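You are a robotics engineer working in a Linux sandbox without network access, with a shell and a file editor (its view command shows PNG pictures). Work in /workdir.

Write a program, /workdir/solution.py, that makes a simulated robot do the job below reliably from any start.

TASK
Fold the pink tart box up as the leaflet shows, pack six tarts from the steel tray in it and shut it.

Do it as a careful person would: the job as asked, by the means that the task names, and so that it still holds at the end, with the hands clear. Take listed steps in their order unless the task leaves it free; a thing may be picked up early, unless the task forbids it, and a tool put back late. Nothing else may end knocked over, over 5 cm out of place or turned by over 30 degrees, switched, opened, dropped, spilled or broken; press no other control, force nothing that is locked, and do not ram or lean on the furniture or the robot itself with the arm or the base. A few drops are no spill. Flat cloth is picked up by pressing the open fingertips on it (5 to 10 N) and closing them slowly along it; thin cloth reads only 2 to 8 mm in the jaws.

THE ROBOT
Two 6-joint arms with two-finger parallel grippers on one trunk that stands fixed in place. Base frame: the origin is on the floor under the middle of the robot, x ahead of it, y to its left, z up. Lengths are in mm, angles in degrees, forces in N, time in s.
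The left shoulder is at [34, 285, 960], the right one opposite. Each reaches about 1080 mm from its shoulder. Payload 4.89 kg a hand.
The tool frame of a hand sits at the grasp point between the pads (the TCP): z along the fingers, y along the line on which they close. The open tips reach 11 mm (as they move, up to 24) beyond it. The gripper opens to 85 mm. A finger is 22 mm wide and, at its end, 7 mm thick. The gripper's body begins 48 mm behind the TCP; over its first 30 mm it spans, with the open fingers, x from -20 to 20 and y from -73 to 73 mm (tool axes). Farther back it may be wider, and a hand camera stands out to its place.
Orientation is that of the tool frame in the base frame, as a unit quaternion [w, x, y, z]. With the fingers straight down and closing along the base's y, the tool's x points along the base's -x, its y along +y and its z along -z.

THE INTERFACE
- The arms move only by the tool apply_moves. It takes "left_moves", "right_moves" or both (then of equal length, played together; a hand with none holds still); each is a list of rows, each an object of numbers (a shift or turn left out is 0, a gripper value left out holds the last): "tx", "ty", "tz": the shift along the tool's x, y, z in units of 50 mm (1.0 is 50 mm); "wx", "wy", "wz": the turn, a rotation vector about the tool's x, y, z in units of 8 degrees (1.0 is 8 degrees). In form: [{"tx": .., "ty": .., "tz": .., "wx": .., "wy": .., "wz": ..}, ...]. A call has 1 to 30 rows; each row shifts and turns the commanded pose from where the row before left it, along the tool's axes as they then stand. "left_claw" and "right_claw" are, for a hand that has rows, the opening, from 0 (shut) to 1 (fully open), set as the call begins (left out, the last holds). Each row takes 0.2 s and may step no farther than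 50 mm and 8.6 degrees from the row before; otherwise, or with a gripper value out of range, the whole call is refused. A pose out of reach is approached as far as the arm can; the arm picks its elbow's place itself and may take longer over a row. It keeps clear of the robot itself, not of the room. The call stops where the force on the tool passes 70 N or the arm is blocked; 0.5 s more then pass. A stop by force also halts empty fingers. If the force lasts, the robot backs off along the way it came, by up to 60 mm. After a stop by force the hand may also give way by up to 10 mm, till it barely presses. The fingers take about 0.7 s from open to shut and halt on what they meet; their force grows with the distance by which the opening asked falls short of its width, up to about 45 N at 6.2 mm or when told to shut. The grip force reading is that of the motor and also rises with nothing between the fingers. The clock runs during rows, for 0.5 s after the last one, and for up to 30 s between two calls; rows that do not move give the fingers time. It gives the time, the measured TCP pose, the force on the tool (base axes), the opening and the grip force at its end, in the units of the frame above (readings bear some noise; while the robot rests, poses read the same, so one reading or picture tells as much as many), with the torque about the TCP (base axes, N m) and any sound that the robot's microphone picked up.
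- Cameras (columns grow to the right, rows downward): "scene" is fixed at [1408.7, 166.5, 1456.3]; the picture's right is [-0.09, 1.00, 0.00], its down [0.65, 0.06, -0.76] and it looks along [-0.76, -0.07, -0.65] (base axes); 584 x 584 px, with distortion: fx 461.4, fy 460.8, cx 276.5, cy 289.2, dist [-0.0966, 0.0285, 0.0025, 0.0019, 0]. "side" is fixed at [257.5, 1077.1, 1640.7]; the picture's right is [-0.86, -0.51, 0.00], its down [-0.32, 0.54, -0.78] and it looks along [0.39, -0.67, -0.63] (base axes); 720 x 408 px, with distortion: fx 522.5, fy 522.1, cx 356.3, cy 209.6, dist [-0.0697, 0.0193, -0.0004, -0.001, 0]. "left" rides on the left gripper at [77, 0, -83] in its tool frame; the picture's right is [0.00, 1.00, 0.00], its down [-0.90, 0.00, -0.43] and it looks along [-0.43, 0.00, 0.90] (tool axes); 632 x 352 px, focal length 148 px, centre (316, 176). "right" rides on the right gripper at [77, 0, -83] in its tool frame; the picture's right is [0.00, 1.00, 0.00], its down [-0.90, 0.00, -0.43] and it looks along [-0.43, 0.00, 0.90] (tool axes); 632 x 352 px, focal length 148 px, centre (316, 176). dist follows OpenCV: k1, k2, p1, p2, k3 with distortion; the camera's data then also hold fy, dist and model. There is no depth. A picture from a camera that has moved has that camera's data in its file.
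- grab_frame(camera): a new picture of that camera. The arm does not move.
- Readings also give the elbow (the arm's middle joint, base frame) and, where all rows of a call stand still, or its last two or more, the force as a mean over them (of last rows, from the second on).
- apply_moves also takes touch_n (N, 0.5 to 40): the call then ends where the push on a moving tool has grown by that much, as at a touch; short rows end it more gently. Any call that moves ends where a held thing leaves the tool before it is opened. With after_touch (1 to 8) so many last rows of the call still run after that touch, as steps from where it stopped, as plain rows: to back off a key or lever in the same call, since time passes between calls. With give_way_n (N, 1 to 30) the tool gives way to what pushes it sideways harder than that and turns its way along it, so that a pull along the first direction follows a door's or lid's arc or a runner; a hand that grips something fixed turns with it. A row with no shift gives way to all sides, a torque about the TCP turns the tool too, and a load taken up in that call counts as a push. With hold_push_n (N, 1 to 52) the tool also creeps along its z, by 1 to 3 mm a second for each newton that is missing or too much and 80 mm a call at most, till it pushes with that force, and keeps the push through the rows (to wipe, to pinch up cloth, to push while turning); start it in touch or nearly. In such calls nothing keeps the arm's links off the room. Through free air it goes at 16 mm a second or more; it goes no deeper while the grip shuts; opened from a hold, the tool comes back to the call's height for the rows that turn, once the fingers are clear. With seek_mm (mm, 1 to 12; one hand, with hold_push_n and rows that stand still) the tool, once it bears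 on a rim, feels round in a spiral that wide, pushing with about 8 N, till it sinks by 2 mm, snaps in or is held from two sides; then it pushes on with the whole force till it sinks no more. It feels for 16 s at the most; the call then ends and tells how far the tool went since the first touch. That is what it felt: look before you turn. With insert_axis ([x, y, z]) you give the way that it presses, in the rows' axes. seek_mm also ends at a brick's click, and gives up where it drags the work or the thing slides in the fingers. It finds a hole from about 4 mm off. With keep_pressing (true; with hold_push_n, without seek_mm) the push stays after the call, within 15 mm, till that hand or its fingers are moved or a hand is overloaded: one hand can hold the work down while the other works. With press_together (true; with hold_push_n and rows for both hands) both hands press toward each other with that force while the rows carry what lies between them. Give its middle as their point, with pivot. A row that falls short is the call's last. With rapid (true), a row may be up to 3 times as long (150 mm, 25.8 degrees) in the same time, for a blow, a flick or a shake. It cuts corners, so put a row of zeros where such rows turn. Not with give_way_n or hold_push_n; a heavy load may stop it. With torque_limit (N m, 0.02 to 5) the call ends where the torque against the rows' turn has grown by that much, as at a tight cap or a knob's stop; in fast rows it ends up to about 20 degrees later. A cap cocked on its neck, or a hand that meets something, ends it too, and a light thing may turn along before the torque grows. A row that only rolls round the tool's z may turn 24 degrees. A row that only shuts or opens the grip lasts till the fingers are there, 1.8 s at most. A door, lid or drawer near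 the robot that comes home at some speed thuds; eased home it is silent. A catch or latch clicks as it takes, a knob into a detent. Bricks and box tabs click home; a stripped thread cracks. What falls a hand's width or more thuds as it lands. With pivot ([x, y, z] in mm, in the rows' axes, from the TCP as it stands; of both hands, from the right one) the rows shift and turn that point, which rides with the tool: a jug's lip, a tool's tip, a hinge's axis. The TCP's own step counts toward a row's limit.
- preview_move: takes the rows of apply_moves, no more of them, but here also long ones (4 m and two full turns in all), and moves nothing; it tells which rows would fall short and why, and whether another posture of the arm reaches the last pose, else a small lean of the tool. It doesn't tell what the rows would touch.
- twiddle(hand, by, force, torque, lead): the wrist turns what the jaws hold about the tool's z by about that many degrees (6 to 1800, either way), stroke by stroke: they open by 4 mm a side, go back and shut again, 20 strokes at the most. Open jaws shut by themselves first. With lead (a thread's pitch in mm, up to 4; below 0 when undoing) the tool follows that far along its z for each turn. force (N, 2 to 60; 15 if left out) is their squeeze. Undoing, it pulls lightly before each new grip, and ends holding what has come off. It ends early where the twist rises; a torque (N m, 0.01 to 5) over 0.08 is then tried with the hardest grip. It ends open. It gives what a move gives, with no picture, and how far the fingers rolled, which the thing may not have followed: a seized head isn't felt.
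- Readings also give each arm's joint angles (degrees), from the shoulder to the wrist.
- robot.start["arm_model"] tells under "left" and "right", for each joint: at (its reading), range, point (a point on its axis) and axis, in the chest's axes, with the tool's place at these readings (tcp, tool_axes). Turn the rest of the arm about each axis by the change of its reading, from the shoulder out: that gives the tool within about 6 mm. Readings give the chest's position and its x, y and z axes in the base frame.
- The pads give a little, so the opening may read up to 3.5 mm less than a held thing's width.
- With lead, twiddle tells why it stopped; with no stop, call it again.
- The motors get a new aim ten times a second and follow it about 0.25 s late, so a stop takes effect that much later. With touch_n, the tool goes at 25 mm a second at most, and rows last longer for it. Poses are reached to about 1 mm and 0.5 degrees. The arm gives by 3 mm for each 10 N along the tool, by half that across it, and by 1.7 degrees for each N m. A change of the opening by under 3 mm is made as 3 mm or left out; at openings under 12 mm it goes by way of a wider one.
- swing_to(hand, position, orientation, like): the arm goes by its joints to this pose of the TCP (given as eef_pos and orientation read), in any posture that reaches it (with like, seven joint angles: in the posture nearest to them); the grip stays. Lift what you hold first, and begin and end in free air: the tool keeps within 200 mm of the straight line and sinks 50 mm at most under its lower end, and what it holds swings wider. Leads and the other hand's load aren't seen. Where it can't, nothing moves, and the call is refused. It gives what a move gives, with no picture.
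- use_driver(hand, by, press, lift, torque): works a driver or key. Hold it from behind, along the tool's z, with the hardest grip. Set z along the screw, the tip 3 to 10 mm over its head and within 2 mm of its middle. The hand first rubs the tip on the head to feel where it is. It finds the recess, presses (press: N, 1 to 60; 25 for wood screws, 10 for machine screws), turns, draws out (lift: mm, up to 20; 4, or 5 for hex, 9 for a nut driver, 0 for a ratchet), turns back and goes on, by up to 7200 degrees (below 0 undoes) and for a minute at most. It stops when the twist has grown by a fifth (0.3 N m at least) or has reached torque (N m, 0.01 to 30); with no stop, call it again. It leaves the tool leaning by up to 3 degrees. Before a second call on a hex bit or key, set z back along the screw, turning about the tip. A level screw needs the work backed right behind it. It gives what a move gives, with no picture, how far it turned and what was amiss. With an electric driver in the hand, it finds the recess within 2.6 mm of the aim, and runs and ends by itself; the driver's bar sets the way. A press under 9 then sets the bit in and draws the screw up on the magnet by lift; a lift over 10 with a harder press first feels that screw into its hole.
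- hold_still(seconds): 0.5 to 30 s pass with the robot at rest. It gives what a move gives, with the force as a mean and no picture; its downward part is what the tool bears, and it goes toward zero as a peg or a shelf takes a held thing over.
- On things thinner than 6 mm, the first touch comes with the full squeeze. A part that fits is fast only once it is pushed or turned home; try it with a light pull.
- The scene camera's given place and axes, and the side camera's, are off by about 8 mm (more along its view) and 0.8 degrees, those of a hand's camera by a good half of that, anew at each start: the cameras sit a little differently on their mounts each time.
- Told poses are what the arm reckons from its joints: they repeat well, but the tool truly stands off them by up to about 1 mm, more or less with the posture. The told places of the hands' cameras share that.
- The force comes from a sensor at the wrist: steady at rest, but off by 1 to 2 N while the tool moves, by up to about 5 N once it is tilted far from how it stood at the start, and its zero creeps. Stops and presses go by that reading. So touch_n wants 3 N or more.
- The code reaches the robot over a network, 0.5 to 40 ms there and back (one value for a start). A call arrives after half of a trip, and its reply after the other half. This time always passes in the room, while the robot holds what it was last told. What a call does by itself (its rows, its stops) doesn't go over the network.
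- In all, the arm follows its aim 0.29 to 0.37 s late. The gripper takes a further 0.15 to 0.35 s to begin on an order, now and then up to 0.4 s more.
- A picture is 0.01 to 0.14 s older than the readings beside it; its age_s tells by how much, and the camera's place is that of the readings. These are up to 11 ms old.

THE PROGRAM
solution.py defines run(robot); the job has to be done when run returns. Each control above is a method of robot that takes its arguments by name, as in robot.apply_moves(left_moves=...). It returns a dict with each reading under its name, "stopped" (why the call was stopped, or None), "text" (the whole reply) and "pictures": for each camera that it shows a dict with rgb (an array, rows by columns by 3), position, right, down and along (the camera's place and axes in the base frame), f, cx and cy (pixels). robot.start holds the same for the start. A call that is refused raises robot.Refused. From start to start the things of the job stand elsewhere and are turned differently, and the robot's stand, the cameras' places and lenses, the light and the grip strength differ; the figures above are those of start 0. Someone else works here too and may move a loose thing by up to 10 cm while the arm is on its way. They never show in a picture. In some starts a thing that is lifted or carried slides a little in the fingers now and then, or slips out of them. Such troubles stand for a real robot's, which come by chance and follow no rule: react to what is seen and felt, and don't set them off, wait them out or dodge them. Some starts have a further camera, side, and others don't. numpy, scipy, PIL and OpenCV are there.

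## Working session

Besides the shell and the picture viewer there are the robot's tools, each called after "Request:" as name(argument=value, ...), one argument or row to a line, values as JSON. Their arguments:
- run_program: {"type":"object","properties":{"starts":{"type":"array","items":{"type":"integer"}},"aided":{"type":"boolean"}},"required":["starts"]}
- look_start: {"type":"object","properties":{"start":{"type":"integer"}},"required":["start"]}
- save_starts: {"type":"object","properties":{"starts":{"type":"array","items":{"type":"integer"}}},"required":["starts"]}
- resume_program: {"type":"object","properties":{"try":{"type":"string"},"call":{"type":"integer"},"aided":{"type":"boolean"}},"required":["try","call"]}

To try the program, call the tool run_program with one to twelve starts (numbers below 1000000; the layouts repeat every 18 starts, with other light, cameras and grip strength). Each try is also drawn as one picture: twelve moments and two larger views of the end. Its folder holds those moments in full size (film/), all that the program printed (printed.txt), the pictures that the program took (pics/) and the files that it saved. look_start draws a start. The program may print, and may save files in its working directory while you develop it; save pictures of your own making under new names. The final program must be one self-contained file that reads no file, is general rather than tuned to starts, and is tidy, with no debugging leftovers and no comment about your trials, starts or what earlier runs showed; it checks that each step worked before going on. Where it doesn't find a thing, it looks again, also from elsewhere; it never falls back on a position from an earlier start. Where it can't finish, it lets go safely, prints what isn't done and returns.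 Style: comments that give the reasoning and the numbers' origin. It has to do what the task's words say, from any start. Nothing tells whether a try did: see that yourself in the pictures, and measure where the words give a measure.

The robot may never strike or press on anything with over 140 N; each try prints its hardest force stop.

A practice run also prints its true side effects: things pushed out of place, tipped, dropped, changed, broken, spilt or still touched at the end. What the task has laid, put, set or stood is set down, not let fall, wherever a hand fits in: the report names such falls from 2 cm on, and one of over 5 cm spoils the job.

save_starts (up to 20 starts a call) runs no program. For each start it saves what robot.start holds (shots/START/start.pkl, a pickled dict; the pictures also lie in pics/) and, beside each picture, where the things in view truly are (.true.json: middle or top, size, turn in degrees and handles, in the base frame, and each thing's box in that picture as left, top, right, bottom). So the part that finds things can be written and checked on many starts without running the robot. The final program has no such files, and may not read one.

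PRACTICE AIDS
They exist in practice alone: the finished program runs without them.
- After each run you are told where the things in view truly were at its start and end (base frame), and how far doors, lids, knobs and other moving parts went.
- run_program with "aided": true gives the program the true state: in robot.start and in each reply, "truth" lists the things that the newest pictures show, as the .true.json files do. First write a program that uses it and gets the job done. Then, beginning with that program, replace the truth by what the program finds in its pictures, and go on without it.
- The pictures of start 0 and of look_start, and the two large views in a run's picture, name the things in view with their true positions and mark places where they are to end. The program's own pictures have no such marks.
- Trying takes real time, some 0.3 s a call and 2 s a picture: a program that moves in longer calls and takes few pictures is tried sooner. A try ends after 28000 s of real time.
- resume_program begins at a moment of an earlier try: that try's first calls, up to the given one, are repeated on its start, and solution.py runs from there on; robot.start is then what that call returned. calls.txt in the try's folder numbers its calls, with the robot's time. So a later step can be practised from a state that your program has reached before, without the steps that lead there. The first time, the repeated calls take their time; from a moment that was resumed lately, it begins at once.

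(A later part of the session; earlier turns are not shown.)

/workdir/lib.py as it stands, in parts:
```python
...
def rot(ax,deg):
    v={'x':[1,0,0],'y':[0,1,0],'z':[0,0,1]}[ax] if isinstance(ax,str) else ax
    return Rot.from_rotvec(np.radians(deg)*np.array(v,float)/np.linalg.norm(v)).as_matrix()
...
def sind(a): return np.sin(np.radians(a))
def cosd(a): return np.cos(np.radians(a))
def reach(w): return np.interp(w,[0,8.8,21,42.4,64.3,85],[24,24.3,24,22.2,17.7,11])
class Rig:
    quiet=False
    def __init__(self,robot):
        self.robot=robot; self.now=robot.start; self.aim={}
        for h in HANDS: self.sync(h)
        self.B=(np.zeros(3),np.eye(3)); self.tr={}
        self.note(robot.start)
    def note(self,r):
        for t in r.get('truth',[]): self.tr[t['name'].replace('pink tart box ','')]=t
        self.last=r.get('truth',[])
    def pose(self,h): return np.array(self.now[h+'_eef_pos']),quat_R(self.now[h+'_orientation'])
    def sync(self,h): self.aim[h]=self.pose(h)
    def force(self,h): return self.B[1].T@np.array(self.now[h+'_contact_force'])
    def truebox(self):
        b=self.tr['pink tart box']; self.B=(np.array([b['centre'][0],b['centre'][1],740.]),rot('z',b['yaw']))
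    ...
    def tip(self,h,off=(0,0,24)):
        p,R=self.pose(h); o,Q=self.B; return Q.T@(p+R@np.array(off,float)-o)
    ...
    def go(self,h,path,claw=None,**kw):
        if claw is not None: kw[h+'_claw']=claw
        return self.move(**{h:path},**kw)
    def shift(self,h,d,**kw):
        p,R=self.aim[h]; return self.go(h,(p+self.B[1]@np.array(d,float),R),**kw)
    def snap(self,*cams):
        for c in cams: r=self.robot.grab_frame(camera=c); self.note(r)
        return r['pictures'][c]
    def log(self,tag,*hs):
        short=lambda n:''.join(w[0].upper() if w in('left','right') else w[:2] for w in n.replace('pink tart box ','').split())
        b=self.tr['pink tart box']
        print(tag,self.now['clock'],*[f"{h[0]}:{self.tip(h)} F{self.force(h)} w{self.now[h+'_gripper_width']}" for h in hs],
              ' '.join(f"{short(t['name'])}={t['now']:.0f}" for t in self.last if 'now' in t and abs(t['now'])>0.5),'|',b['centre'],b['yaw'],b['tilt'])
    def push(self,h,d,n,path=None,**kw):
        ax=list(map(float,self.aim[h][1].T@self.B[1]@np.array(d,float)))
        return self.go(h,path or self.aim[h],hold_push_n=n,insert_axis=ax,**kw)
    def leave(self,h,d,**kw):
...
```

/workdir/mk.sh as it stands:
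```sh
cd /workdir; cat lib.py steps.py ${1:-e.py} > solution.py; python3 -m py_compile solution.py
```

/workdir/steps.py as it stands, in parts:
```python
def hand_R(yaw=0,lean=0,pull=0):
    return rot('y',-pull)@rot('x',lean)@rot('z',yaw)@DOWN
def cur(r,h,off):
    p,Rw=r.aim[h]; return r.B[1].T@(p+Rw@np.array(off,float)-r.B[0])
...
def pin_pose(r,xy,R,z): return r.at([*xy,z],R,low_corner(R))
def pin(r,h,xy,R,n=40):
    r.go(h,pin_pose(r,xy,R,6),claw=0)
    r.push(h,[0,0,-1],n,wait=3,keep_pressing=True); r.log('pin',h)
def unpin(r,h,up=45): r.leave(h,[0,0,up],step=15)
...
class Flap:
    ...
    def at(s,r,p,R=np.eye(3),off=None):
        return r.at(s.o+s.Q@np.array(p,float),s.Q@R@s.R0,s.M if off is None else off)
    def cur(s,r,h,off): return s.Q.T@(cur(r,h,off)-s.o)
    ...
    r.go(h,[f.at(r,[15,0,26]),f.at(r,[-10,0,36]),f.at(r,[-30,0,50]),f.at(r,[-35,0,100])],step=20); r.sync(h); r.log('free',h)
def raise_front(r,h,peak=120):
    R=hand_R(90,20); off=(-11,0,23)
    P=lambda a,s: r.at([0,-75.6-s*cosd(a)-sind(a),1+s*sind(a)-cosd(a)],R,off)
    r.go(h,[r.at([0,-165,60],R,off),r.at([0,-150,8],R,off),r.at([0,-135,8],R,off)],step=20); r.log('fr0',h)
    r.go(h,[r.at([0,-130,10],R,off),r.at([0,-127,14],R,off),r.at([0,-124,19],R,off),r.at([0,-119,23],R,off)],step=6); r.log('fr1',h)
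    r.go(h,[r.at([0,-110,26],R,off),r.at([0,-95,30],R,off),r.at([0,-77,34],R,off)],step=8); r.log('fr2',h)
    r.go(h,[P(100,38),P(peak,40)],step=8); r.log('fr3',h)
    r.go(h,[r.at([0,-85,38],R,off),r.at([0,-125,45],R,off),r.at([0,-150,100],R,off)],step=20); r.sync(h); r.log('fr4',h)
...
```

Request:
resume_program(
  try="018_start5",
  call=67,
  aided=true,
)

```text
start 5: the program ran to its end; ended at 164 s after 26 calls; force stops 0; side effects: tart box is still touched; picture: runs/019_start5/film.png
truly, at the start (base frame, mm): pink tart box middle [710.0, 94.0, 741.0], turned -4.0 degrees; tart middle [726.0, -172.0, 754.0], turned -43.0 degrees; pink tart box inside top [710.0, 96.0, 742.0], turned -4.0 degrees; tart middle [807.0, -250.0, 754.0], turned 26.0 degrees; tart middle [649.0, -254.0, 754.0], turned -66.0 degrees; tart middle [804.0, -170.0, 754.0], turned 3.0 degrees; tart middle [647.0, -174.0, 754.0], turned -89.0 degrees; tart middle [728.0, -252.0, 754.0], turned -20.0 degrees; pink tart box left back ear middle [590.0, 204.0, 741.0], turned to 0.0 degrees (shut 90.0, open 0.0); pink tart box left side middle [583.0, 103.0, 741.0], turned to 0.0 degrees (shut 90.0, open 0.0); pink tart box back wall middle [717.0, 196.0, 741.0], turned to -0.0 degrees (shut 90.0, open 0.0); pink tart box left lid wing middle [607.0, 305.0, 741.0], turned to 0.0 degrees (shut 90.0, open 0.0); pink tart box lid middle [724.0, 293.0, 741.0], turned to 0.0 degrees (shut 90.0, open 0.0); pink tart box left front ear middle [576.0, 1.0, 741.0], turned to -0.0 degrees (shut 90.0, open 0.0); pink tart box front wall middle [703.0, -8.0, 741.0], turned to -0.0 degrees (shut 90.0, open 0.0); pink tart box lid flap middle [730.0, 386.0, 741.0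], turned to 0.0 degrees (shut 90.0, open 0.0)
truly, at the end (base frame, mm): pink tart box middle [671.0, 135.0, 741.0], turned -4.0 degrees; tart middle [726.0, -172.0, 754.0], turned -43.0 degrees; pink tart box inside top [671.0, 136.0, 742.0], turned -4.0 degrees; tart middle [807.0, -250.0, 754.0], turned 26.0 degrees; tart middle [649.0, -254.0, 754.0], turned -66.0 degrees; tart middle [804.0, -170.0, 754.0], turned 3.0 degrees; tart middle [647.0, -174.0, 754.0], turned -89.0 degrees; tart middle [728.0, -252.0, 754.0], turned -20.0 degrees; pink tart box back wall middle [679.0, 237.0, 741.0], turned to 0.0 degrees (shut 90.0, open 0.0); pink tart box left back ear middle [592.0, 211.0, 776.0], turned to 95.2 degrees (shut 90.0, open 0.0); pink tart box right back ear middle [760.0, 200.0, 776.0], turned to 92.4 degrees (shut 90.0, open 0.0); pink tart box left side middle [560.0, 144.0, 766.0], turned to 67.5 degrees (shut 90.0, open 0.0); pink tart box right side middle [781.0, 126.0, 766.0], turned to 69.2 degrees (shut 90.0, open 0.0); pink tart box inner wall middle [660.0, -7.0, 769.0], turned to 9.3 degrees (shut 90.0, open 0.0); pink tart box left front ear middle [581.0, 72.0, 777.0], turned to 95.7 degrees (shut 90.0, open 0.0); pink tart box right front ear middle [748.0, 58.0, 776.0], turned to 93.8 degrees (shut 90.0, open 0.0)
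truly, parts that move: pink tart box left back ear turns from 90 (shut) to 0 (open) degrees: 0 at the start, 0 to 172 on the way, 95.2 at the end; pink tart box left side turns from 90 (shut) to 0 (open) degrees: 0 at the start, 0 to 135 on the way, 67.5 at the end; pink tart box back wall turns from 90 (shut) to 0 (open) degrees: -0 at the start, -0.1 to -0 on the way, 0 at the end; pink tart box left lid wing turns from 90 (shut) to 0 (open) degrees: 0 at the start, 0 to 0 on the way, 0 at the end; pink tart box lid turns from 90 (shut) to 0 (open) degrees: 0 at the start, 0 to 0 on the way, 0 at the end; pink tart box left front ear turns from 90 (shut) to 0 (open) degrees: -0 at the start, -0 to 172 on the way, 95.7 at the end; pink tart box front wall turns from 90 (shut) to 0 (open) degrees: -0 at the start, -0.1 to 6.1 on the way, -0 at the end; pink tart box lid flap turns from 90 (shut) to 0 (open) degrees: 0 at the start, 0 to 0 on the way, 0 at the end
n 134.2 l:[-0.6 35.   5.7] F[-8.9 -3.  32.2] w0.0 Lbaea=95 Rbaea=92 inwa=12 Lsi=68 Rsi=69 wato=60 | [670.0, 135.0, 741.0] -4.0 0
fr0 136.3 r:[  -0.2 -145.1    3.4] F[-0.  -1.1  2.1] w30.1 inwa=12 wato=60 Lbaea=95 Rbaea=92 Rfrea=94 Lfrea=96 | [670.0, 135.0, 741.0] -4.0 0
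fr1 138.0 r:[  -0.3 -130.1   17.8] F[-0.1 -4.7  1.2] w30.1 inwa=16 wato=105 frwa=6 Lbaea=95 Rbaea=92 Rfrea=94 Lfrea=96 | [670.0, 135.0, 741.0] -4.0 0
fr2 140.0 r:[  0.1 -87.5  29.3] F[ 0.6 -1.3  1.6] w30.1 inwa=22 frwa=4 wato=128 Lbaea=95 Rfrea=94 Rbaea=92 Lfrea=96 | [670.0, 135.0, 741.0] -4.0 0
fr3 141.5 r:[  0.6 -66.9  31.6] F[ 0.4 -1.6  1.9] w30.1 inwa=21 frwa=3 wato=134 Rfrea=94 Lfrea=96 Lbaea=95 Rbaea=92 | [670.0, 135.0, 741.0] -4.0 0
fr4 144.0 r:[   0.1 -160.1   94.7] F[0.4 0.  0.7] w30.1 Lbaea=95 Rbaea=92 inwa=9 wato=55 Lsi=68 Rsi=69 | [670.0, 135.0, 741.0] -4.0 0
ri0 147.1 r:[  -0.  -123.4   87.8] F[0.2 0.1 1.1] w44.0 inwa=9 Lbaea=95 Rbaea=92 wato=55 Lsi=68 Rsi=69 | [670.0, 135.0, 741.0] -4.0 0
ri-80 148.3 r:[ -0.2 -98.2  73.3] F[ 0.  -0.1  1.2] w44.0 inwa=9 Lbaea=95 Rbaea=92 wato=55 Rfrea=94 Lfrea=96 | [671.0, 135.0, 741.0] -4.0 0
ri-68 149.4 r:[  0.  -86.4  66.3] F[0.2 0.  0.9] w44.0 inwa=9 Lbaea=95 Rbaea=92 wato=55 Rfrea=94 Lfrea=96 | [671.0, 135.0, 741.0] -4.0 0
ri-52 150.5 r:[ -0.1 -70.5  56.7] F[0.2 0.7 0.7] w44.0 inwa=9 Lbaea=95 Rbaea=92 wato=55 Lfrea=96 Rfrea=94 | [671.0, 135.0, 741.0] -4.0 0
ri-40 151.6 r:[ -0.1 -58.4  45.5] F[ 0.1 -0.1  1.2] w44.0 inwa=9 Lbaea=95 Rbaea=92 wato=55 Lfrea=96 Rfrea=94 | [671.0, 135.0, 741.0] -4.0 0
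ri-37 152.6 r:[ -0.4 -57.9  40.2] F[0.3 0.2 0.6] w44.0 Lbaea=95 inwa=9 Lfrea=96 Rbaea=92 Rfrea=94 wato=55 | [671.0, 135.0, 741.0] -4.0 0
ri-36 153.7 r:[ -0.9 -58.4  38.9] F[ 0.3 -0.1  0.4] w44.0 Lbaea=95 Lfrea=96 Rbaea=92 Rfrea=94 inwa=9 wato=55 | [671.0, 135.0, 741.0] -4.0 0
ri34 155.2 r:[ -0.1 -61.6  26.6] F[0.1 0.1 0.6] w34.1 wato=55 inwa=9 Lfrea=96 Rfrea=94 Lbaea=95 Rbaea=92 | [671.0, 135.0, 741.0] -4.0 0
ri22 156.7 r:[  0.2 -65.6  22.6] F[-0.   0.6  0.6] w22.0 wato=55 inwa=9 Rfrea=94 Lfrea=96 Lbaea=95 Rbaea=92 | [671.0, 135.0, 741.0] -4.0 0
ri12 158.3 r:[ -0.4 -72.6  16.9] F[0.3 0.8 0.6] w12.1 wato=55 inwa=9 Lfrea=96 Rfrea=94 Lbaea=95 Rbaea=92 | [671.0, 135.0, 741.0] -4.0 0
ri0 160.4 r:[ -0.3 -72.5  16.9] F[0.  0.9 0.6] w0.0 wato=55 inwa=9 Lfrea=96 Rfrea=94 Lbaea=95 Rbaea=92 | [671.0, 135.0, 741.0] -4.0 0
out 163.5 r:[ -0.3 -72.7 110.4] F[0.1 0.2 0.3] w40.0 Lbaea=95 Rbaea=92 Lsi=68 Rsi=69 inwa=9 Lfrea=96 Rfrea=94 | [671.0, 135.0, 741.0] -4.0 0
```

```bash
cd /workdir; grep -n -E '^(5[0-9]|4[6-9]) ' runs/018_start5/calls.txt | tr '\n' ';'; python3 - <<'E'
s=open('/workdir/steps.py').read()
a=s.index('def raise_front')
s=s[:a]+'''def lift_long(r,h,f,N=9):
    e=f.Q[:,0]; L=f.L
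    r.go(h,f.at(r,[-L-5,0,4]),claw=30/85)
    r.shift(h,[0,0,-6],step=2,touch_n=3)
    r.shift(h,e*4+[0,0,-.5],step=4)
    r.push(h,e,N,wait=1,keep_pressing=True); r.log('push',h)
    p0,Rw=r.aim[h]
    path=[(p0+r.B[1]@f.Q@np.array([L*(1-cosd(a)),0,L*sind(a)*k]),Rw) for a,k in ((1,1),(2,1),(4,1),(7,1),(10,1),(14,.97),(18,.93),(22,.88),(26,.84),(30,.8))]
    r.push(h,e,N,path); r.log('lifted',h); r.sync(h)
    p,Rw=r.aim[h]; r.aim[h]=(p-r.B[1]@e*(r.force(h)@e)/3,Rw)
def front_wall(r,h):
    f=Flap((0,-75.6),90,110)
    lift_long(r,h,f)
    for p in ([-70,0,42],[-40,0,45],[-15,0,50],[-1,0,55],[0,0,88],[10,0,88],[22,0,80]):
        r.go(h,f.at(r,p),step=12); r.log(f'up{p[0]}',h)
    def P(y,z,lean,w=30,yaw=0): return r.at([-18,y,z],hand_R(yaw,lean),(0,w/2+3.5,reach(w)))
    r.go(h,[P(-63,80,0,yaw=80),P(-60,80,5,yaw=45),P(-56,80,20)]); r.log('yawed',h)
    W=40
    r.go(h,[P(-52,74,22,W),P(-44,64,22,W)],claw=W/85,step=5); r.log('ri64',h)
    for y,z,l in ((-38,54,20),(-36,46,10),(-36,40,0)):
        r.go(h,P(y,z,l,W),step=10); r.log(f'ri{z}',h)
    r.go(h,[P(-42,38,0,32),P(-43,27,0,32)],claw=32/85,step=5); r.log('ri32',h)
    r.go(h,[P(-52,22,0,22)]*3,claw=22/85,step=5); r.log('ri22',h)
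    C=lambda z:r.at([-18,-72.8,z],hand_R(0))
    r.go(h,[C(16)]*4,claw=12/85,step=5); r.log('ri12',h)
    r.go(h,[C(16)]*5,claw=0,step=5); r.log('ri0',h)
    r.snap('side',h)
    r.go(h,[C(16)]*4+[C(110)],claw=40/85,step=20); r.sync(h); r.log('out',h)
'''
open('/workdir/steps.py','w').write(s)
E
cat > e.py <<'E'
def run(robot):
    r=Rig(robot); r.truebox()
    Rl=hand_R(0,-45)
    unpin(r,'left',60); r.go('left',pin_pose(r,(0,40),Rl,30)); pin(r,'left',(0,40),Rl,35); r.truebox()
    front_wall(r,'right'); r.snap('side','right')
E
sh mk.sh
```

```text
46:46 102.5 s apply_moves;47:47 105.8 s apply_moves;48:48 108.0 s apply_moves;49:49 108.9 s apply_moves;50:50 110.3 s apply_moves;51:51 110.3 s grab_frame;52:52 110.4 s grab_frame;53:53 112.4 s apply_moves;54:54 113.7 s apply_moves;55:55 114.8 s apply_moves;56:56 115.8 s apply_moves;57:57 119.9 s apply_moves;58:58 121.0 s apply_moves;59:59 121.8 s apply_moves;
```

Request:
resume_program(
  try="018_start5",
  call=50,
  aided=true,
)

```text
start 5: the program ran to its end; ended at 150 s after 30 calls; force stops 0; side effects: tart box is still touched; picture: runs/020_start5/film.png
truly, at the start (base frame, mm): pink tart box middle [710.0, 94.0, 741.0], turned -4.0 degrees; tart middle [726.0, -172.0, 754.0], turned -43.0 degrees; pink tart box inside top [710.0, 96.0, 742.0], turned -4.0 degrees; tart middle [807.0, -250.0, 754.0], turned 26.0 degrees; tart middle [649.0, -254.0, 754.0], turned -66.0 degrees; tart middle [804.0, -170.0, 754.0], turned 3.0 degrees; tart middle [647.0, -174.0, 754.0], turned -89.0 degrees; tart middle [728.0, -252.0, 754.0], turned -20.0 degrees; pink tart box left back ear middle [590.0, 204.0, 741.0], turned to 0.0 degrees (shut 90.0, open 0.0); pink tart box left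 side middle [583.0, 103.0, 741.0], turned to 0.0 degrees (shut 90.0, open 0.0); pink tart box back wall middle [717.0, 196.0, 741.0], turned to -0.0 degrees (shut 90.0, open 0.0); pink tart box left lid wing middle [607.0, 305.0, 741.0], turned to 0.0 degrees (shut 90.0, open 0.0); pink tart box lid middle [724.0, 293.0, 741.0], turned to 0.0 degrees (shut 90.0, open 0.0); pink tart box left front ear middle [576.0, 1.0, 741.0], turned to -0.0 degrees (shut 90.0, open 0.0); pink tart box front wall middle [703.0, -8.0, 741.0], turned to -0.0 degrees (shut 90.0, open 0.0); pink tart box lid flap middle [730.0, 386.0, 741.0], turned to 0.0 degrees (shut 90.0, open 0.0)
truly, at the end (base frame, mm): pink tart box middle [670.0, 135.0, 741.0], turned -5.0 degrees; tart middle [726.0, -172.0, 754.0], turned -43.0 degrees; pink tart box inside top [671.0, 136.0, 742.0], turned -5.0 degrees; tart middle [807.0, -250.0, 754.0], turned 26.0 degrees; tart middle [649.0, -254.0, 754.0], turned -66.0 degrees; tart middle [804.0, -170.0, 754.0], turned 3.0 degrees; tart middle [647.0, -174.0, 754.0], turned -89.0 degrees; tart middle [728.0, -252.0, 754.0], turned -20.0 degrees; pink tart box back wall middle [679.0, 237.0, 741.0], turned to 0.0 degrees (shut 90.0, open 0.0); pink tart box left back ear middle [592.0, 212.0, 776.0], turned to 95.2 degrees (shut 90.0, open 0.0); pink tart box right back ear middle [760.0, 199.0, 776.0], turned to 92.4 degrees (shut 90.0, open 0.0); pink tart box left front ear middle [581.0, 72.0, 777.0], turned to 95.7 degrees (shut 90.0, open 0.0); pink tart box left side middle [559.0, 144.0, 766.0], turned to 67.5 degrees (shut 90.0, open 0.0); pink tart box right side middle [781.0, 126.0, 766.0], turned to 69.2 degrees (shut 90.0, open 0.0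); pink tart box inner wall middle [659.0, -9.0, 768.0], turned to 16.9 degrees (shut 90.0, open 0.0); pink tart box front wall middle [662.0, 33.0, 741.0], turned to 0.3 degrees (shut 90.0, open 0.0)
truly, parts that move: pink tart box left back ear turns from 90 (shut) to 0 (open) degrees: 0 at the start, 0 to 172 on the way, 95.2 at the end; pink tart box left side turns from 90 (shut) to 0 (open) degrees: 0 at the start, 0 to 135 on the way, 67.5 at the end; pink tart box back wall turns from 90 (shut) to 0 (open) degrees: -0 at the start, -0.1 to -0 on the way, 0 at the end; pink tart box left lid wing turns from 90 (shut) to 0 (open) degrees: 0 at the start, 0 to 0 on the way, 0 at the end; pink tart box lid turns from 90 (shut) to 0 (open) degrees: 0 at the start, 0 to 0 on the way, 0 at the end; pink tart box left front ear turns from 90 (shut) to 0 (open) degrees: -0 at the start, -0 to 172 on the way, 95.7 at the end; pink tart box front wall turns from 90 (shut) to 0 (open) degrees: -0 at the start, -0.1 to 12.7 on the way, 0.3 at the end; pink tart box lid flap turns from 90 (shut) to 0 (open) degrees: 0 at the start, 0 to 0 on the way, 0 at the end
43.1] F[ 0.1 -4.5  1. ] w30.1 inwa=11 wato=12 Lbaea=95 Rbaea=92 frwa=13 Lsi=68 Rsi=69 | [670.0, 135.0, 741.0] -5.0 0
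up-70 125.0 r:[   0.5 -156.7   42.9] F[ 0.  -3.   2.5] w30.1 inwa=38 wato=36 frwa=2 Lbaea=95 Rbaea=92 Lsi=68 Rfrea=94 | [670.0, 135.0, 741.0] -5.0 0
up-40 126.2 r:[  -0.1 -127.1   44.8] F[ 2.  -3.3  1.4] w30.1 inwa=40 wato=65 frwa=10 Lbaea=95 Rbaea=92 Rfrea=94 Lfrea=96 | [670.0, 135.0, 741.0] -5.0 0
up-15 127.5 r:[  -0.6 -101.2   49.8] F[ 0.4 -1.7  0.6] w30.1 inwa=36 wato=91 frwa=11 Lbaea=95 Rbaea=92 Lfrea=96 Rfrea=94 | [670.0, 135.0, 741.0] -5.0 0
up-1 128.6 r:[ -0.9 -86.4  54.8] F[0.1 0.1 0.6] w30.1 inwa=17 Lbaea=95 wato=44 Rbaea=92 Lfrea=96 Rfrea=94 | [670.0, 135.0, 741.0] -5.0 0
up0 129.8 r:[ -0.1 -86.5  87.7] F[-0.   0.5  0.8] w30.1 Lbaea=95 Rbaea=92 inwa=17 Rfrea=94 Lfrea=96 wato=44 | [670.0, 135.0, 741.0] -5.0 0
up10 130.7 r:[ -0.8 -76.   87.9] F[0.2 0.  0.7] w30.1 Lbaea=95 Rbaea=92 inwa=17 Lfrea=96 Rfrea=94 wato=44 | [670.0, 135.0, 741.0] -5.0 0
up22 131.8 r:[ -0.7 -64.1  79.9] F[-0.3 -0.   0.6] w30.1 Lbaea=95 Rbaea=92 Lfrea=96 Rfrea=94 inwa=17 wato=44 | [670.0, 135.0, 741.0] -5.0 0
yawed 135.2 r:[-18.4 -72.4  73.8] F[0.3 0.3 0.7] w30.1 Lbaea=95 Rbaea=92 Lfrea=96 inwa=17 wato=44 Rfrea=94 | [670.0, 135.0, 741.0] -5.0 0
ri64 136.9 r:[-18.5 -64.4  54.8] F[ 0.  -0.2  1.1] w40.0 Lfrea=96 Lbaea=95 inwa=17 Rbaea=92 wato=44 Rfrea=94 | [670.0, 135.0, 741.0] -5.0 0
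ri54 138.0 r:[-18.7 -58.6  45.2] F[ 0.  -0.1  1.2] w40.0 Lfrea=96 Lbaea=95 inwa=17 Rbaea=92 wato=44 Rfrea=94 | [670.0, 135.0, 741.0] -5.0 0
ri46 139.0 r:[-18.7 -58.5  41.6] F[0.6 0.  0.8] w40.0 Lfrea=96 Lbaea=95 Rbaea=92 inwa=17 wato=44 Rfrea=94 | [670.0, 135.0, 741.0] -5.0 0
ri40 140.1 r:[-18.3 -59.1  39.4] F[-0.   0.2  0.9] w40.0 Lfrea=96 Lbaea=95 Rbaea=92 inwa=17 wato=44 Rfrea=94 | [670.0, 135.0, 741.0] -5.0 0
ri32 141.6 r:[-18.4 -61.2  27.1] F[0.6 0.4 0.7] w31.9 Lfrea=96 wato=44 Lbaea=95 inwa=17 Rbaea=92 Rfrea=94 | [670.0, 135.0, 741.0] -5.0 0
ri22 143.1 r:[-18.1 -65.1  22.9] F[0.2 0.3 0.8] w22.0 Lfrea=96 wato=44 inwa=17 Lbaea=95 Rbaea=92 Rfrea=94 | [670.0, 135.0, 741.0] -5.0 0
ri12 144.7 r:[-18.3 -71.4  16.8] F[0.1 0.8 1. ] w12.1 Lfrea=96 wato=44 inwa=17 Lbaea=95 Rbaea=92 Rfrea=94 | [670.0, 135.0, 741.0] -5.0 0
ri0 146.8 r:[-18.2 -71.6  16.9] F[0.2 0.6 0.8] w0.0 Lfrea=96 wato=44 inwa=17 Lbaea=95 Rbaea=92 Rfrea=94 | [670.0, 135.0, 741.0] -5.0 0
out 149.9 r:[-18.5 -72.5 110.8] F[ 0.3  0.1 -0.2] w40.0 Lbaea=95 Rbaea=92 Lfrea=96 Lsi=68 Rsi=69 inwa=17 | [670.0, 135.0, 741.0] -5.0 0
```

```bash
cd /workdir
python3 - <<'E'
s=open('/workdir/steps.py').read()
a=s.index('def lift_long'); b=s.index('    def P(y,z,lean,w=30,yaw=0)')
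s=s[:a]+'''def lift_long(r,h,f,N=9):
    e=f.Q[:,0]; L=f.L
    r.go(h,f.at(r,[-L-5,0,4]),claw=30/85)
    r.shift(h,[0,0,-6],step=2,touch_n=3)
    r.shift(h,e*4+[0,0,-.5],step=4)
    r.push(h,e,N,wait=1,keep_pressing=True); r.log('push',h)
    p0,Rw=r.aim[h]
    A=lambda a,dz=0:(p0+r.B[1]@f.Q@np.array([L*(1-cosd(a)),0,L*sind(a)-dz]),Rw)
    r.push(h,e,N,[A(a) for a in (1,2,4,6,9)],keep_pressing=True); r.log('lift9',h)
    r.push(h,e,4,[A(a,d) for a,d in ((10,0),(12,0),(15,0),(18,1),(21,2),(25,3),(29,4),(33,5),(37,6),(41,7),(45,8))]); r.log('lift45',h); r.sync(h)
def front_wall(r,h):
    f=Flap((0,-75.6),90,110)
    lift_long(r,h,f)
    for a in (50,60,70,80,90):
        r.go(h,f.at(r,[-110*cosd(a)-sind(a),0,110*sind(a)-10]),step=12); r.log(f'up{a}',h)
    for a in (15,30,45):
        r.go(h,f.at(r,[47*sind(a)-1,0,53+47*cosd(a)]),step=12); r.log(f'over{a}',h)
'''+s[b:]
s=s.replace("r.go(h,[P(-63,80,0,yaw=80),P(-60,80,5,yaw=45),P(-56,80,20)])","r.go(h,[P(-54,86,0,yaw=80),P(-52,86,5,yaw=45),P(-46,86,20)])")
s=s.replace("[P(-52,74,22,W),P(-44,64,22,W)]","[P(-39,76,22,W),P(-34,64,22,W)]").replace("((-38,54,20),(-36,46,10),(-36,40,0))","((-32,54,20),(-32,46,10),(-33,40,0))")
open('/workdir/steps.py','w').write(s)
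E
sh mk.sh; cat > tl.sh <<'E'
cd /workdir; d=$(ls -d runs/* | tail -1); cut -c1-${1:-200} $d/printed.txt
E
```

```text
(no output)
```

Request:
resume_program(
  try="018_start5",
  call=50,
  aided=true,
)

```text
start 5: the program ran to its end; ended at 152 s after 32 calls; force stops 0; side effects: tart box is still touched; picture: runs/021_start5/film.png
truly, at the start (base frame, mm): pink tart box middle [710.0, 94.0, 741.0], turned -4.0 degrees; tart middle [726.0, -172.0, 754.0], turned -43.0 degrees; pink tart box inside top [710.0, 96.0, 742.0], turned -4.0 degrees; tart middle [807.0, -250.0, 754.0], turned 26.0 degrees; tart middle [649.0, -254.0, 754.0], turned -66.0 degrees; tart middle [804.0, -170.0, 754.0], turned 3.0 degrees; tart middle [647.0, -174.0, 754.0], turned -89.0 degrees; tart middle [728.0, -252.0, 754.0], turned -20.0 degrees; pink tart box left back ear middle [590.0, 204.0, 741.0], turned to 0.0 degrees (shut 90.0, open 0.0); pink tart box left side middle [583.0, 103.0, 741.0], turned to 0.0 degrees (shut 90.0, open 0.0); pink tart box back wall middle [717.0, 196.0, 741.0], turned to -0.0 degrees (shut 90.0, open 0.0); pink tart box left lid wing middle [607.0, 305.0, 741.0], turned to 0.0 degrees (shut 90.0, open 0.0); pink tart box lid middle [724.0, 293.0, 741.0], turned to 0.0 degrees (shut 90.0, open 0.0); pink tart box left front ear middle [576.0, 1.0, 741.0], turned to -0.0 degrees (shut 90.0, open 0.0); pink tart box front wall middle [703.0, -8.0, 741.0], turned to -0.0 degrees (shut 90.0, open 0.0); pink tart box lid flap middle [730.0, 386.0, 741.0], turned to 0.0 degrees (shut 90.0, open 0.0)
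truly, at the end (base frame, mm): pink tart box middle [670.0, 135.0, 741.0], turned -5.0 degrees; tart middle [726.0, -172.0, 754.0], turned -43.0 degrees; pink tart box inside top [671.0, 136.0, 742.0], turned -5.0 degrees; tart middle [807.0, -250.0, 754.0], turned 26.0 degrees; tart middle [649.0, -254.0, 754.0], turned -66.0 degrees; tart middle [804.0, -170.0, 754.0], turned 3.0 degrees; tart middle [647.0, -174.0, 754.0], turned -89.0 degrees; tart middle [728.0, -252.0, 754.0], turned -20.0 degrees; pink tart box back wall middle [679.0, 236.0, 741.0], turned to 0.0 degrees (shut 90.0, open 0.0); pink tart box left back ear middle [592.0, 212.0, 776.0], turned to 95.2 degrees (shut 90.0, open 0.0); pink tart box right back ear middle [760.0, 199.0, 776.0], turned to 92.4 degrees (shut 90.0, open 0.0); pink tart box left front ear middle [581.0, 72.0, 777.0], turned to 95.7 degrees (shut 90.0, open 0.0); pink tart box left side middle [559.0, 144.0, 766.0], turned to 67.5 degrees (shut 90.0, open 0.0); pink tart box right side middle [781.0, 126.0, 766.0], turned to 69.2 degrees (shut 90.0, open 0.0); pink tart box front wall middle [662.0, 33.0, 741.0], turned to 0.1 degrees (shut 90.0, open 0.0); pink tart box right front ear middle [747.0, 57.0, 776.0], turned to 93.8 degrees (shut 90.0, open 0.0)
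truly, parts that move: pink tart box left back ear turns from 90 (shut) to 0 (open) degrees: 0 at the start, 0 to 95.2 on the way, 95.2 at the end; pink tart box left side turns from 90 (shut) to 0 (open) degrees: 0 at the start, 0 to 67.5 on the way, 67.5 at the end; pink tart box back wall turns from 90 (shut) to 0 (open) degrees: -0 at the start, -0.1 to -0 on the way, 0 at the end; pink tart box left lid wing turns from 90 (shut) to 0 (open) degrees: 0 at the start, 0 to 0 on the way, 0 at the end; pink tart box lid turns from 90 (shut) to 0 (open) degrees: 0 at the start, 0 to 0 on the way, 0 at the end; pink tart box left front ear turns from 90 (shut) to 0 (open) degrees: -0 at the start, -0 to 95.7 on the way, 95.7 at the end; pink tart box front wall turns from 90 (shut) to 0 (open) degrees: -0 at the start, -0 to 4.6 on the way, 0.1 at the end; pink tart box lid flap turns from 90 (shut) to 0 (open) degrees: 0 at the start, 0 to 0 on the way, 0 at the end
a=95 Rbaea=92 frwa=5 Lsi=68 Rsi=69 | [670.0, 135.0, 741.0] -5.0 0
lift45 125.5 r:[   0.7 -162.2   69. ] F[0.5 0.1 0.5] w30.1 Lbaea=95 Rbaea=92 Lsi=68 Rsi=69 | [670.0, 135.0, 741.0] -5.0 0
up50 126.4 r:[   0.3 -158.    73.8] F[0.4 0.1 0. ] w30.1 Lbaea=95 Rbaea=92 Lsi=68 Rsi=69 | [670.0, 135.0, 741.0] -5.0 0
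up60 127.5 r:[   0.4 -142.4   84.6] F[0.2 0.4 0. ] w30.1 Lbaea=95 Rbaea=92 Lsi=68 Rsi=69 | [670.0, 135.0, 741.0] -5.0 0
up70 128.6 r:[   0.2 -124.9   92.9] F[0.3 0.1 0.6] w30.1 Lbaea=95 Rbaea=92 Lsi=68 Rsi=69 | [670.0, 135.0, 741.0] -5.0 0
up80 129.6 r:[   0.7 -106.9   98. ] F[0.4 0.2 0.5] w30.1 Lbaea=95 Rbaea=92 Lsi=68 Rsi=69 Rfrea=94 | [670.0, 135.0, 741.0] -5.0 0
up90 130.7 r:[ -0.1 -88.1 100.1] F[0.3 0.  0.6] w30.1 Lbaea=95 Rbaea=92 Lsi=68 Lfrea=96 Rfrea=94 Rsi=69 | [670.0, 135.0, 741.0] -5.0 0
over15 131.8 r:[  0.  -75.9  98.1] F[-0.3  0.1  0.5] w30.1 Lbaea=95 Rbaea=92 Lfrea=96 Rfrea=94 Lsi=68 Rsi=69 | [670.0, 135.0, 741.0] -5.0 0
over30 132.9 r:[  0.1 -64.1  93.7] F[-0.   0.2  0.3] w30.1 Lbaea=95 Rbaea=92 Lfrea=96 Rfrea=94 Lsi=68 Rsi=69 | [670.0, 135.0, 741.0] -5.0 0
over45 133.9 r:[  0.4 -54.7  86.1] F[0.4 0.3 0.7] w30.1 Lbaea=95 Rbaea=92 Lfrea=96 Rfrea=94 Lsi=68 Rsi=69 | [670.0, 135.0, 741.0] -5.0 0
yawed 137.2 r:[-18.4 -62.4  79.6] F[ 0.2 -0.2  1. ] w30.1 Lbaea=95 Rbaea=92 Lfrea=96 Lsi=68 Rfrea=94 | [670.0, 135.0, 741.0] -5.0 0
ri64 139.1 r:[-17.7 -55.1  55. ] F[ 0.1 -0.1  1.2] w40.0 Lfrea=96 Lbaea=95 Rbaea=92 Rfrea=94 Lsi=68 | [670.0, 135.0, 741.0] -5.0 0
ri54 140.0 r:[-17.9 -53.3  45.2] F[0.3 0.1 0.9] w40.0 Lfrea=96 Lbaea=95 Rbaea=92 Rfrea=94 | [670.0, 135.0, 741.0] -5.0 0
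ri46 141.0 r:[-17.8 -55.1  41.3] F[ 0.4 -0.3  0.8] w40.0 Lfrea=96 Lbaea=95 Rbaea=92 Rfrea=94 Lsi=68 | [670.0, 135.0, 741.0] -5.0 0
ri40 142.1 r:[-18.3 -55.7  39.3] F[-0.   0.1  0.7] w40.0 Lfrea=96 Lbaea=95 Rbaea=92 Rfrea=94 Lsi=68 | [670.0, 135.0, 741.0] -5.0 0
ri32 143.8 r:[-17.6 -61.9  26.8] F[ 0.3 -0.2  0.9] w31.9 Lfrea=96 Lbaea=95 Rbaea=92 Rfrea=94 | [670.0, 135.0, 741.0] -5.0 0
ri22 145.2 r:[-18.  -66.6  22.7] F[-0.4 -0.   1. ] w22.0 Lfrea=96 Lbaea=95 Rbaea=92 Rfrea=94 | [670.0, 135.0, 741.0] -5.0 0
ri12 146.9 r:[-17.6 -72.6  16.8] F[-0.3  0.7  0.8] w12.1 Lfrea=96 Lbaea=95 Rbaea=92 Rfrea=94 | [670.0, 135.0, 741.0] -5.0 0
ri0 149.0 r:[-17.7 -72.9  16.7] F[0.3 0.3 0.4] w0.0 Lfrea=96 Lbaea=95 Rbaea=92 Rfrea=94 | [670.0, 135.0, 741.0] -5.0 0
out 152.1 r:[-17.9 -73.  110.1] F[0.5 0.2 0.2] w40.0 Lbaea=95 Rbaea=92 Lfrea=96 Lsi=68 Rsi=69 Rfrea=94 | [670.0, 135.0, 741.0] -5.0 0
```

```bash
cd /workdir; head -5 runs/021_start5/printed.txt | cut -c1-200;  head -4 runs/020_start5/printed.txt | cut -c1-200; grep -E "push|lifted" runs/018_start5/printed.txt | cut -c1-150
```

```text
pin 115.6 l:[-0.8 34.1  5.5] F[-8.8 -2.8 34.9] w0.0 Lbaea=95 Rbaea=92 Lsi=68 Rsi=69 | [669.0, 134.0, 741.0] -4.0 0
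push 121.0 r:[   0.9 -195.4   -0.1] F[ 0.1 -8.   2.4] w30.1 Lbaea=95 Rbaea=92 Lsi=68 Rsi=69 | [669.0, 134.0, 741.0] -5.0 0
lift9 122.7 r:[   0.9 -193.7   16. ] F[ 1.7 -6.8  0.7] w30.1 inwa=4 wato=4 Lbaea=95 Rbaea=92 frwa=5 Lsi=68 Rsi=69 | [670.0, 135.0, 741.0] -5.0 0
lift45 125.5 r:[   0.7 -162.2   69. ] F[0.5 0.1 0.5] w30.1 Lbaea=95 Rbaea=92 Lsi=68 Rsi=69 | [670.0, 135.0, 741.0] -5.0 0
up50 126.4 r:[   0.3 -158.    73.8] F[0.4 0.1 0. ] w30.1 Lbaea=95 Rbaea=92 Lsi=68 Rsi=69 | [670.0, 135.0, 741.0] -5.0 0
pin 115.6 l:[-0.8 34.1  5.5] F[-8.8 -2.8 34.9] w0.0 Lbaea=95 Rbaea=92 Lsi=68 Rsi=69 | [669.0, 134.0, 741.0] -4.0 0
push 121.0 r:[   0.9 -195.4   -0.1] F[ 0.1 -8.   2.4] w30.1 Lbaea=95 Rbaea=92 Lsi=68 Rsi=69 | [669.0, 134.0, 741.0] -5.0 0
lifted 123.7 r:[   1.1 -184.1   43.1] F[ 0.1 -4.5  1. ] w30.1 inwa=11 wato=12 Lbaea=95 Rbaea=92 frwa=13 Lsi=68 Rsi=69 | [670.0, 135.0, 741.0] -5.0 0
up-70 125.0 r:[   0.5 -156.7   42.9] F[ 0.  -3.   2.5] w30.1 inwa=38 wato=36 frwa=2 Lbaea=95 Rbaea=92 Lsi=68 Rfrea=94 | [670.0, 135.0, 741.0] -5.0 0
push 20.6 l:[-163.6   31.3   -3.6] F[-11.6   1.8   2. ] w30.7  | [667.0, 134.0, 741.0] -4.0 0
lifted 24.6 l:[-151.3   29.6   26.2] F[-5.9  1.4  1.5] w30.4 Lsi=39 | [668.0, 134.0, 741.0] -5.0 0
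push 36.8 l:[164.6  40.2   1. ] F[14.1  0.2  0.1] w30.4 Rsi=1 Lsi=69 | [668.0, 134.0, 741.0] -4.0 0
lifted 40.9 l:[152.7  41.4  30.5] F[6.9 1.4 1.2] w30.7 Rsi=39 Lsi=69 | [667.0, 134.0, 741.0] -4.0 0
push 115.8 r:[  -0.8 -196.    -0.1] F[ -1.8 -12.1   2.8] w30.1 Rfrea=94 Lfrea=96 Rsi=69 Lsi=68 Lbaea=95 | [669.0, 134.0, 741.0] -4.0 0
lifted 119.9 r:[   0.6 -183.9   32. ] F[-0.3 -6.8  2.2] w30.1 inwa=15 wato=25 Rfrea=94 Lfrea=96 Rsi=69 Lsi=68 Lbaea=95 | [669.0, 135.0, 741.0] -4.0 0
```

```bash
cd /workdir; python3 - <<'E'
s=open('/workdir/steps.py').read()
a=s.index('def lift_long'); b=s.index('    for a in (15,30,45)')
s=s[:a]+'''def lift_long(r,h,f,N=11):
    R=rot('z',-3); e=f.Q[:,0]; L=f.L
    r.go(h,f.at(r,[-L-5,22,4],R,f.A),claw=30/85)
    r.shift(h,[0,0,-6],step=2,touch_n=3)
    r.shift(h,e*4+[0,0,-.5],step=4)
    r.push(h,e,N,wait=1,keep_pressing=True); r.log('push',h)
    a0=f.cur(r,h,f.A); W=44
    path=[f.at(r,a0+[0,0,W*sind(a)+.15*a],rot('x',a)@R,f.A) for a in (1,2,3.5,5,7,9,11)]
    a1=a0+[0,0,W*sind(11)+1.65]
    path+=[f.at(r,a1-[max(0,W*sind(y)),0,0],rot('x',11)@rot('z',y),f.A) for y in (-1,1,3)]
    p0,Rw=path[-1]
    path+=[(p0+r.B[1]@f.Q@np.array([L*(cosd(5)-cosd(a)),0,L*(sind(a)-sind(5))]),Rw) for a in (7,9,11,13)]
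    r.push(h,e,N,path); r.log('lifted',h); r.sync(h)
    p,Rw=r.aim[h]; r.aim[h]=(p-r.B[1]@e*(r.force(h)@e)/3,Rw)
def front_wall(r,h):
    f=Flap((0,-75.6),90,110)
    lift_long(r,h,f)
    for a,b,m in ((15,10,7),(20,20,8),(30,25,10),(45,25,12),(60,25,12),(75,15,12),(90,5,10)):
        r.go(h,f.at(r,[-109.5*cosd(a)-sind(a),0,1+109.5*sind(a)],rot('y',-b),f.M-[0,0,m]),step=10,turn=4); r.log(f'up{a}',h)
'''+s[b:]
open('/workdir/steps.py','w').write(s)
s=open('/workdir/lib.py').read()
a=s.index("        short=lambda"); b=s.index("    def push")
s=s[:a]+'''        short=lambda n:''.join(w[0].upper() if w in('left','right') else w[:2] for w in n.replace('pink tart box ','').split())
        b=self.tr['pink tart box']; ang={short(t['name']):round(t['now']) for t in self.last if 'now' in t}
        ch={k:v for k,v in ang.items() if self.seen.get(k,0)!=v}; self.seen.update(ang)
        bx=(*b['centre'],b['yaw'],b['tilt']); moved=bx!=self.seen.get('box'); self.seen['box']=bx
        print(tag,self.now['clock'],*[f"{h[0]}:{self.tip(h)} F{self.force(h)} w{self.now[h+'_gripper_width']}" for h in hs],
              ' '.join(f"{k}={v}" for k,v in sorted(ch.items())),*(['| box',*[round(x) for x in bx]] if moved else []))
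'''+s[b:]
s=s.replace("    quiet=False\n","    quiet=False; seen={}\n")
open('/workdir/lib.py','w').write(s)
E
sh mk.sh
```

```text
(no output)
```

Request:
resume_program(
  try="018_start5",
  call=50,
  aided=true,
)

```text
start 5: the program ran to its end; ended at 155 s after 33 calls; force stops 0; side effects: tart box is still touched; picture: runs/022_start5/film.png
truly, at the start (base frame, mm): pink tart box middle [710.0, 94.0, 741.0], turned -4.0 degrees; tart middle [726.0, -172.0, 754.0], turned -43.0 degrees; pink tart box inside top [710.0, 96.0, 742.0], turned -4.0 degrees; tart middle [807.0, -250.0, 754.0], turned 26.0 degrees; tart middle [649.0, -254.0, 754.0], turned -66.0 degrees; tart middle [804.0, -170.0, 754.0], turned 3.0 degrees; tart middle [647.0, -174.0, 754.0], turned -89.0 degrees; tart middle [728.0, -252.0, 754.0], turned -20.0 degrees; pink tart box left back ear middle [590.0, 204.0, 741.0], turned to 0.0 degrees (shut 90.0, open 0.0); pink tart box left side middle [583.0, 103.0, 741.0], turned to 0.0 degrees (shut 90.0, open 0.0); pink tart box back wall middle [717.0, 196.0, 741.0], turned to -0.0 degrees (shut 90.0, open 0.0); pink tart box left lid wing middle [607.0, 305.0, 741.0], turned to 0.0 degrees (shut 90.0, open 0.0); pink tart box lid middle [724.0, 293.0, 741.0], turned to 0.0 degrees (shut 90.0, open 0.0); pink tart box left front ear middle [576.0, 1.0, 741.0], turned to -0.0 degrees (shut 90.0, open 0.0); pink tart box front wall middle [703.0, -8.0, 741.0], turned to -0.0 degrees (shut 90.0, open 0.0); pink tart box lid flap middle [730.0, 386.0, 741.0], turned to 0.0 degrees (shut 90.0, open 0.0)
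truly, at the end (base frame, mm): pink tart box middle [671.0, 135.0, 741.0], turned -5.0 degrees; tart middle [726.0, -172.0, 754.0], turned -43.0 degrees; pink tart box inside top [671.0, 137.0, 742.0], turned -5.0 degrees; tart middle [807.0, -250.0, 754.0], turned 26.0 degrees; tart middle [649.0, -254.0, 754.0], turned -66.0 degrees; tart middle [804.0, -170.0, 754.0], turned 3.0 degrees; tart middle [647.0, -174.0, 754.0], turned -89.0 degrees; tart middle [728.0, -252.0, 754.0], turned -20.0 degrees; pink tart box back wall middle [679.0, 237.0, 741.0], turned to 0.0 degrees (shut 90.0, open 0.0); pink tart box inner wall middle [663.0, 44.0, 824.0], turned to 1.5 degrees (shut 90.0, open 0.0); pink tart box wall top middle [664.0, 49.0, 796.0], turned to 1.5 degrees (shut 90.0, open 0.0); pink tart box left back ear middle [583.0, 213.0, 779.0], turned to 95.2 degrees (shut 90.0, open 0.0); pink tart box right back ear middle [769.0, 199.0, 779.0], turned to 92.4 degrees (shut 90.0, open 0.0); pink tart box front wall middle [664.0, 55.0, 767.0], turned to 77.9 degrees (shut 90.0, open 0.0); pink tart box left front ear middle [572.0, 74.0, 780.0], turned to 96.7 degrees (shut 90.0, open 0.0); pink tart box left side middle [554.0, 145.0, 762.0], turned to 53.4 degrees (shut 90.0, open 0.0)
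truly, parts that move: pink tart box left back ear turns from 90 (shut) to 0 (open) degrees: 0 at the start, 0 to 95.2 on the way, 95.2 at the end; pink tart box left side turns from 90 (shut) to 0 (open) degrees: 0 at the start, 0 to 67.5 on the way, 53.4 at the end; pink tart box back wall turns from 90 (shut) to 0 (open) degrees: -0 at the start, -0.1 to -0 on the way, 0 at the end; pink tart box left lid wing turns from 90 (shut) to 0 (open) degrees: 0 at the start, 0 to 0 on the way, 0 at the end; pink tart box lid turns from 90 (shut) to 0 (open) degrees: 0 at the start, 0 to 0 on the way, 0 at the end; pink tart box left front ear turns from 90 (shut) to 0 (open) degrees: -0 at the start, -0 to 158.3 on the way, 96.7 at the end; pink tart box front wall turns from 90 (shut) to 0 (open) degrees: -0 at the start, -0 to 137.7 on the way, 77.9 at the end; pink tart box lid flap turns from 90 (shut) to 0 (open) degrees: 0 at the start, 0 to 0 on the way, 0 at the end
pin 115.6 l:[-0.8 34.1  5.5] F[-8.8 -2.8 34.9] w0.0 Lbaea=95 Lsi=68 Rbaea=92 Rsi=69 | box 669 134 741 -4 0
push 121.0 r:[   0.2 -196.1   -0.2] F[ -0.4 -11.    2.9] w30.1  | box 669 135 741 -5 0
lifted 124.5 r:[   1.2 -191.8   20.2] F[-0.7 -7.5  1.3] w30.1 frwa=6 inwa=7 wato=8 | box 670 135 741 -4 0
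up15 126.0 r:[  -0.  -190.9   19.4] F[ 0.5 -0.5  0. ] w30.1 frwa=8 inwa=5 wato=6
up20 127.2 r:[  -0.1 -186.5   27. ] F[ 1.5 -2.8  0.4] w30.1 frwa=11 inwa=7 wato=8
up30 128.4 r:[   0.1 -177.4   41.2] F[-0.5 -2.5  0.2] w30.1 frwa=17 inwa=11 wato=12
up45 129.7 r:[  -0.2 -159.1   62.3] F[ 0.1 -1.3  0.2] w30.1 frwa=34 inwa=9 wato=10 | box 670 135 741 -5 0
up60 130.9 r:[  -0.6 -136.6   79.6] F[-0.7 -1.5  0.2] w30.1 frwa=52 inwa=7 wato=8
up75 132.4 r:[  -0.9 -112.5   91.9] F[-0.1 -1.4  0.5] w30.1 frwa=68
up90 133.9 r:[ -0.8 -87.1  99.8] F[ 0.6 -1.1  0.4] w30.1 Lfrea=96 frwa=84 inwa=6 wato=7
over15 135.0 r:[ -1.  -76.2  98.5] F[-0.1 -0.7  0.7] w30.1 frwa=91 wato=6
over30 136.1 r:[ -0.9 -64.6  94.6] F[-0.4 -1.1  2. ] w30.1 Lfrea=110 Rfrea=112 frwa=98 wato=7
over45 137.1 r:[ -1.1 -55.1  87.1] F[ 0.9 -0.9  2.3] w30.1 Lfrea=125 Rfrea=126 frwa=104 inwa=7 wato=8
yawed 140.5 r:[-19.  -63.2  81.1] F[ 0.6 -1.   1.4] w30.1 Lsi=66 frwa=106 inwa=4 wato=5 | box 671 135 741 -5 0
ri64 142.4 r:[-19.2 -55.1  56.8] F[ 0.5 -1.1  4.3] w40.0 Lfrea=148 Lsi=64 frwa=118 inwa=7 wato=9
ri54 143.2 r:[-18.5 -53.2  48.6] F[-0.2 -0.5  4.9] w40.0 Lfrea=156 Lsi=61 frwa=124
ri46 144.3 r:[-18.3 -54.2  45.8] F[ 0.4 -0.1  8.7] w40.3 Lfrea=158 Lsi=58 frwa=128 wato=11
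ri40 145.4 r:[-18.  -55.9  45.4] F[-0.2  0.3 10.1] w40.0 Lfrea=157 Lsi=54 frwa=131 inwa=6
ri32 147.1 r:[-18.4 -62.1  30.7] F[ 0.7 -0.8  7.7] w32.5 Lfrea=154 Lsi=42 frwa=138 inwa=1 wato=2
ri22 148.5 r:[-18.9 -66.9  24.6] F[ 0.5 -1.2  6.1] w22.3 Lfrea=152 Lsi=41 frwa=137
ri12 150.2 r:[-19.9 -72.4  18.1] F[-0.7 -1.   5.2] w12.1 Lfrea=149 Lsi=43 frwa=133 wato=1
ri0 152.3 r:[-19.3 -72.6  17. ] F[-0.8 -2.2  1.9] w0.0 Lfrea=135 Lsi=46 frwa=122
out 155.4 r:[-19.6 -73.4 111.1] F[-0.2  0.4  0.4] w40.0 Lfrea=97 Lsi=53 frwa=78 inwa=2 wato=2
```

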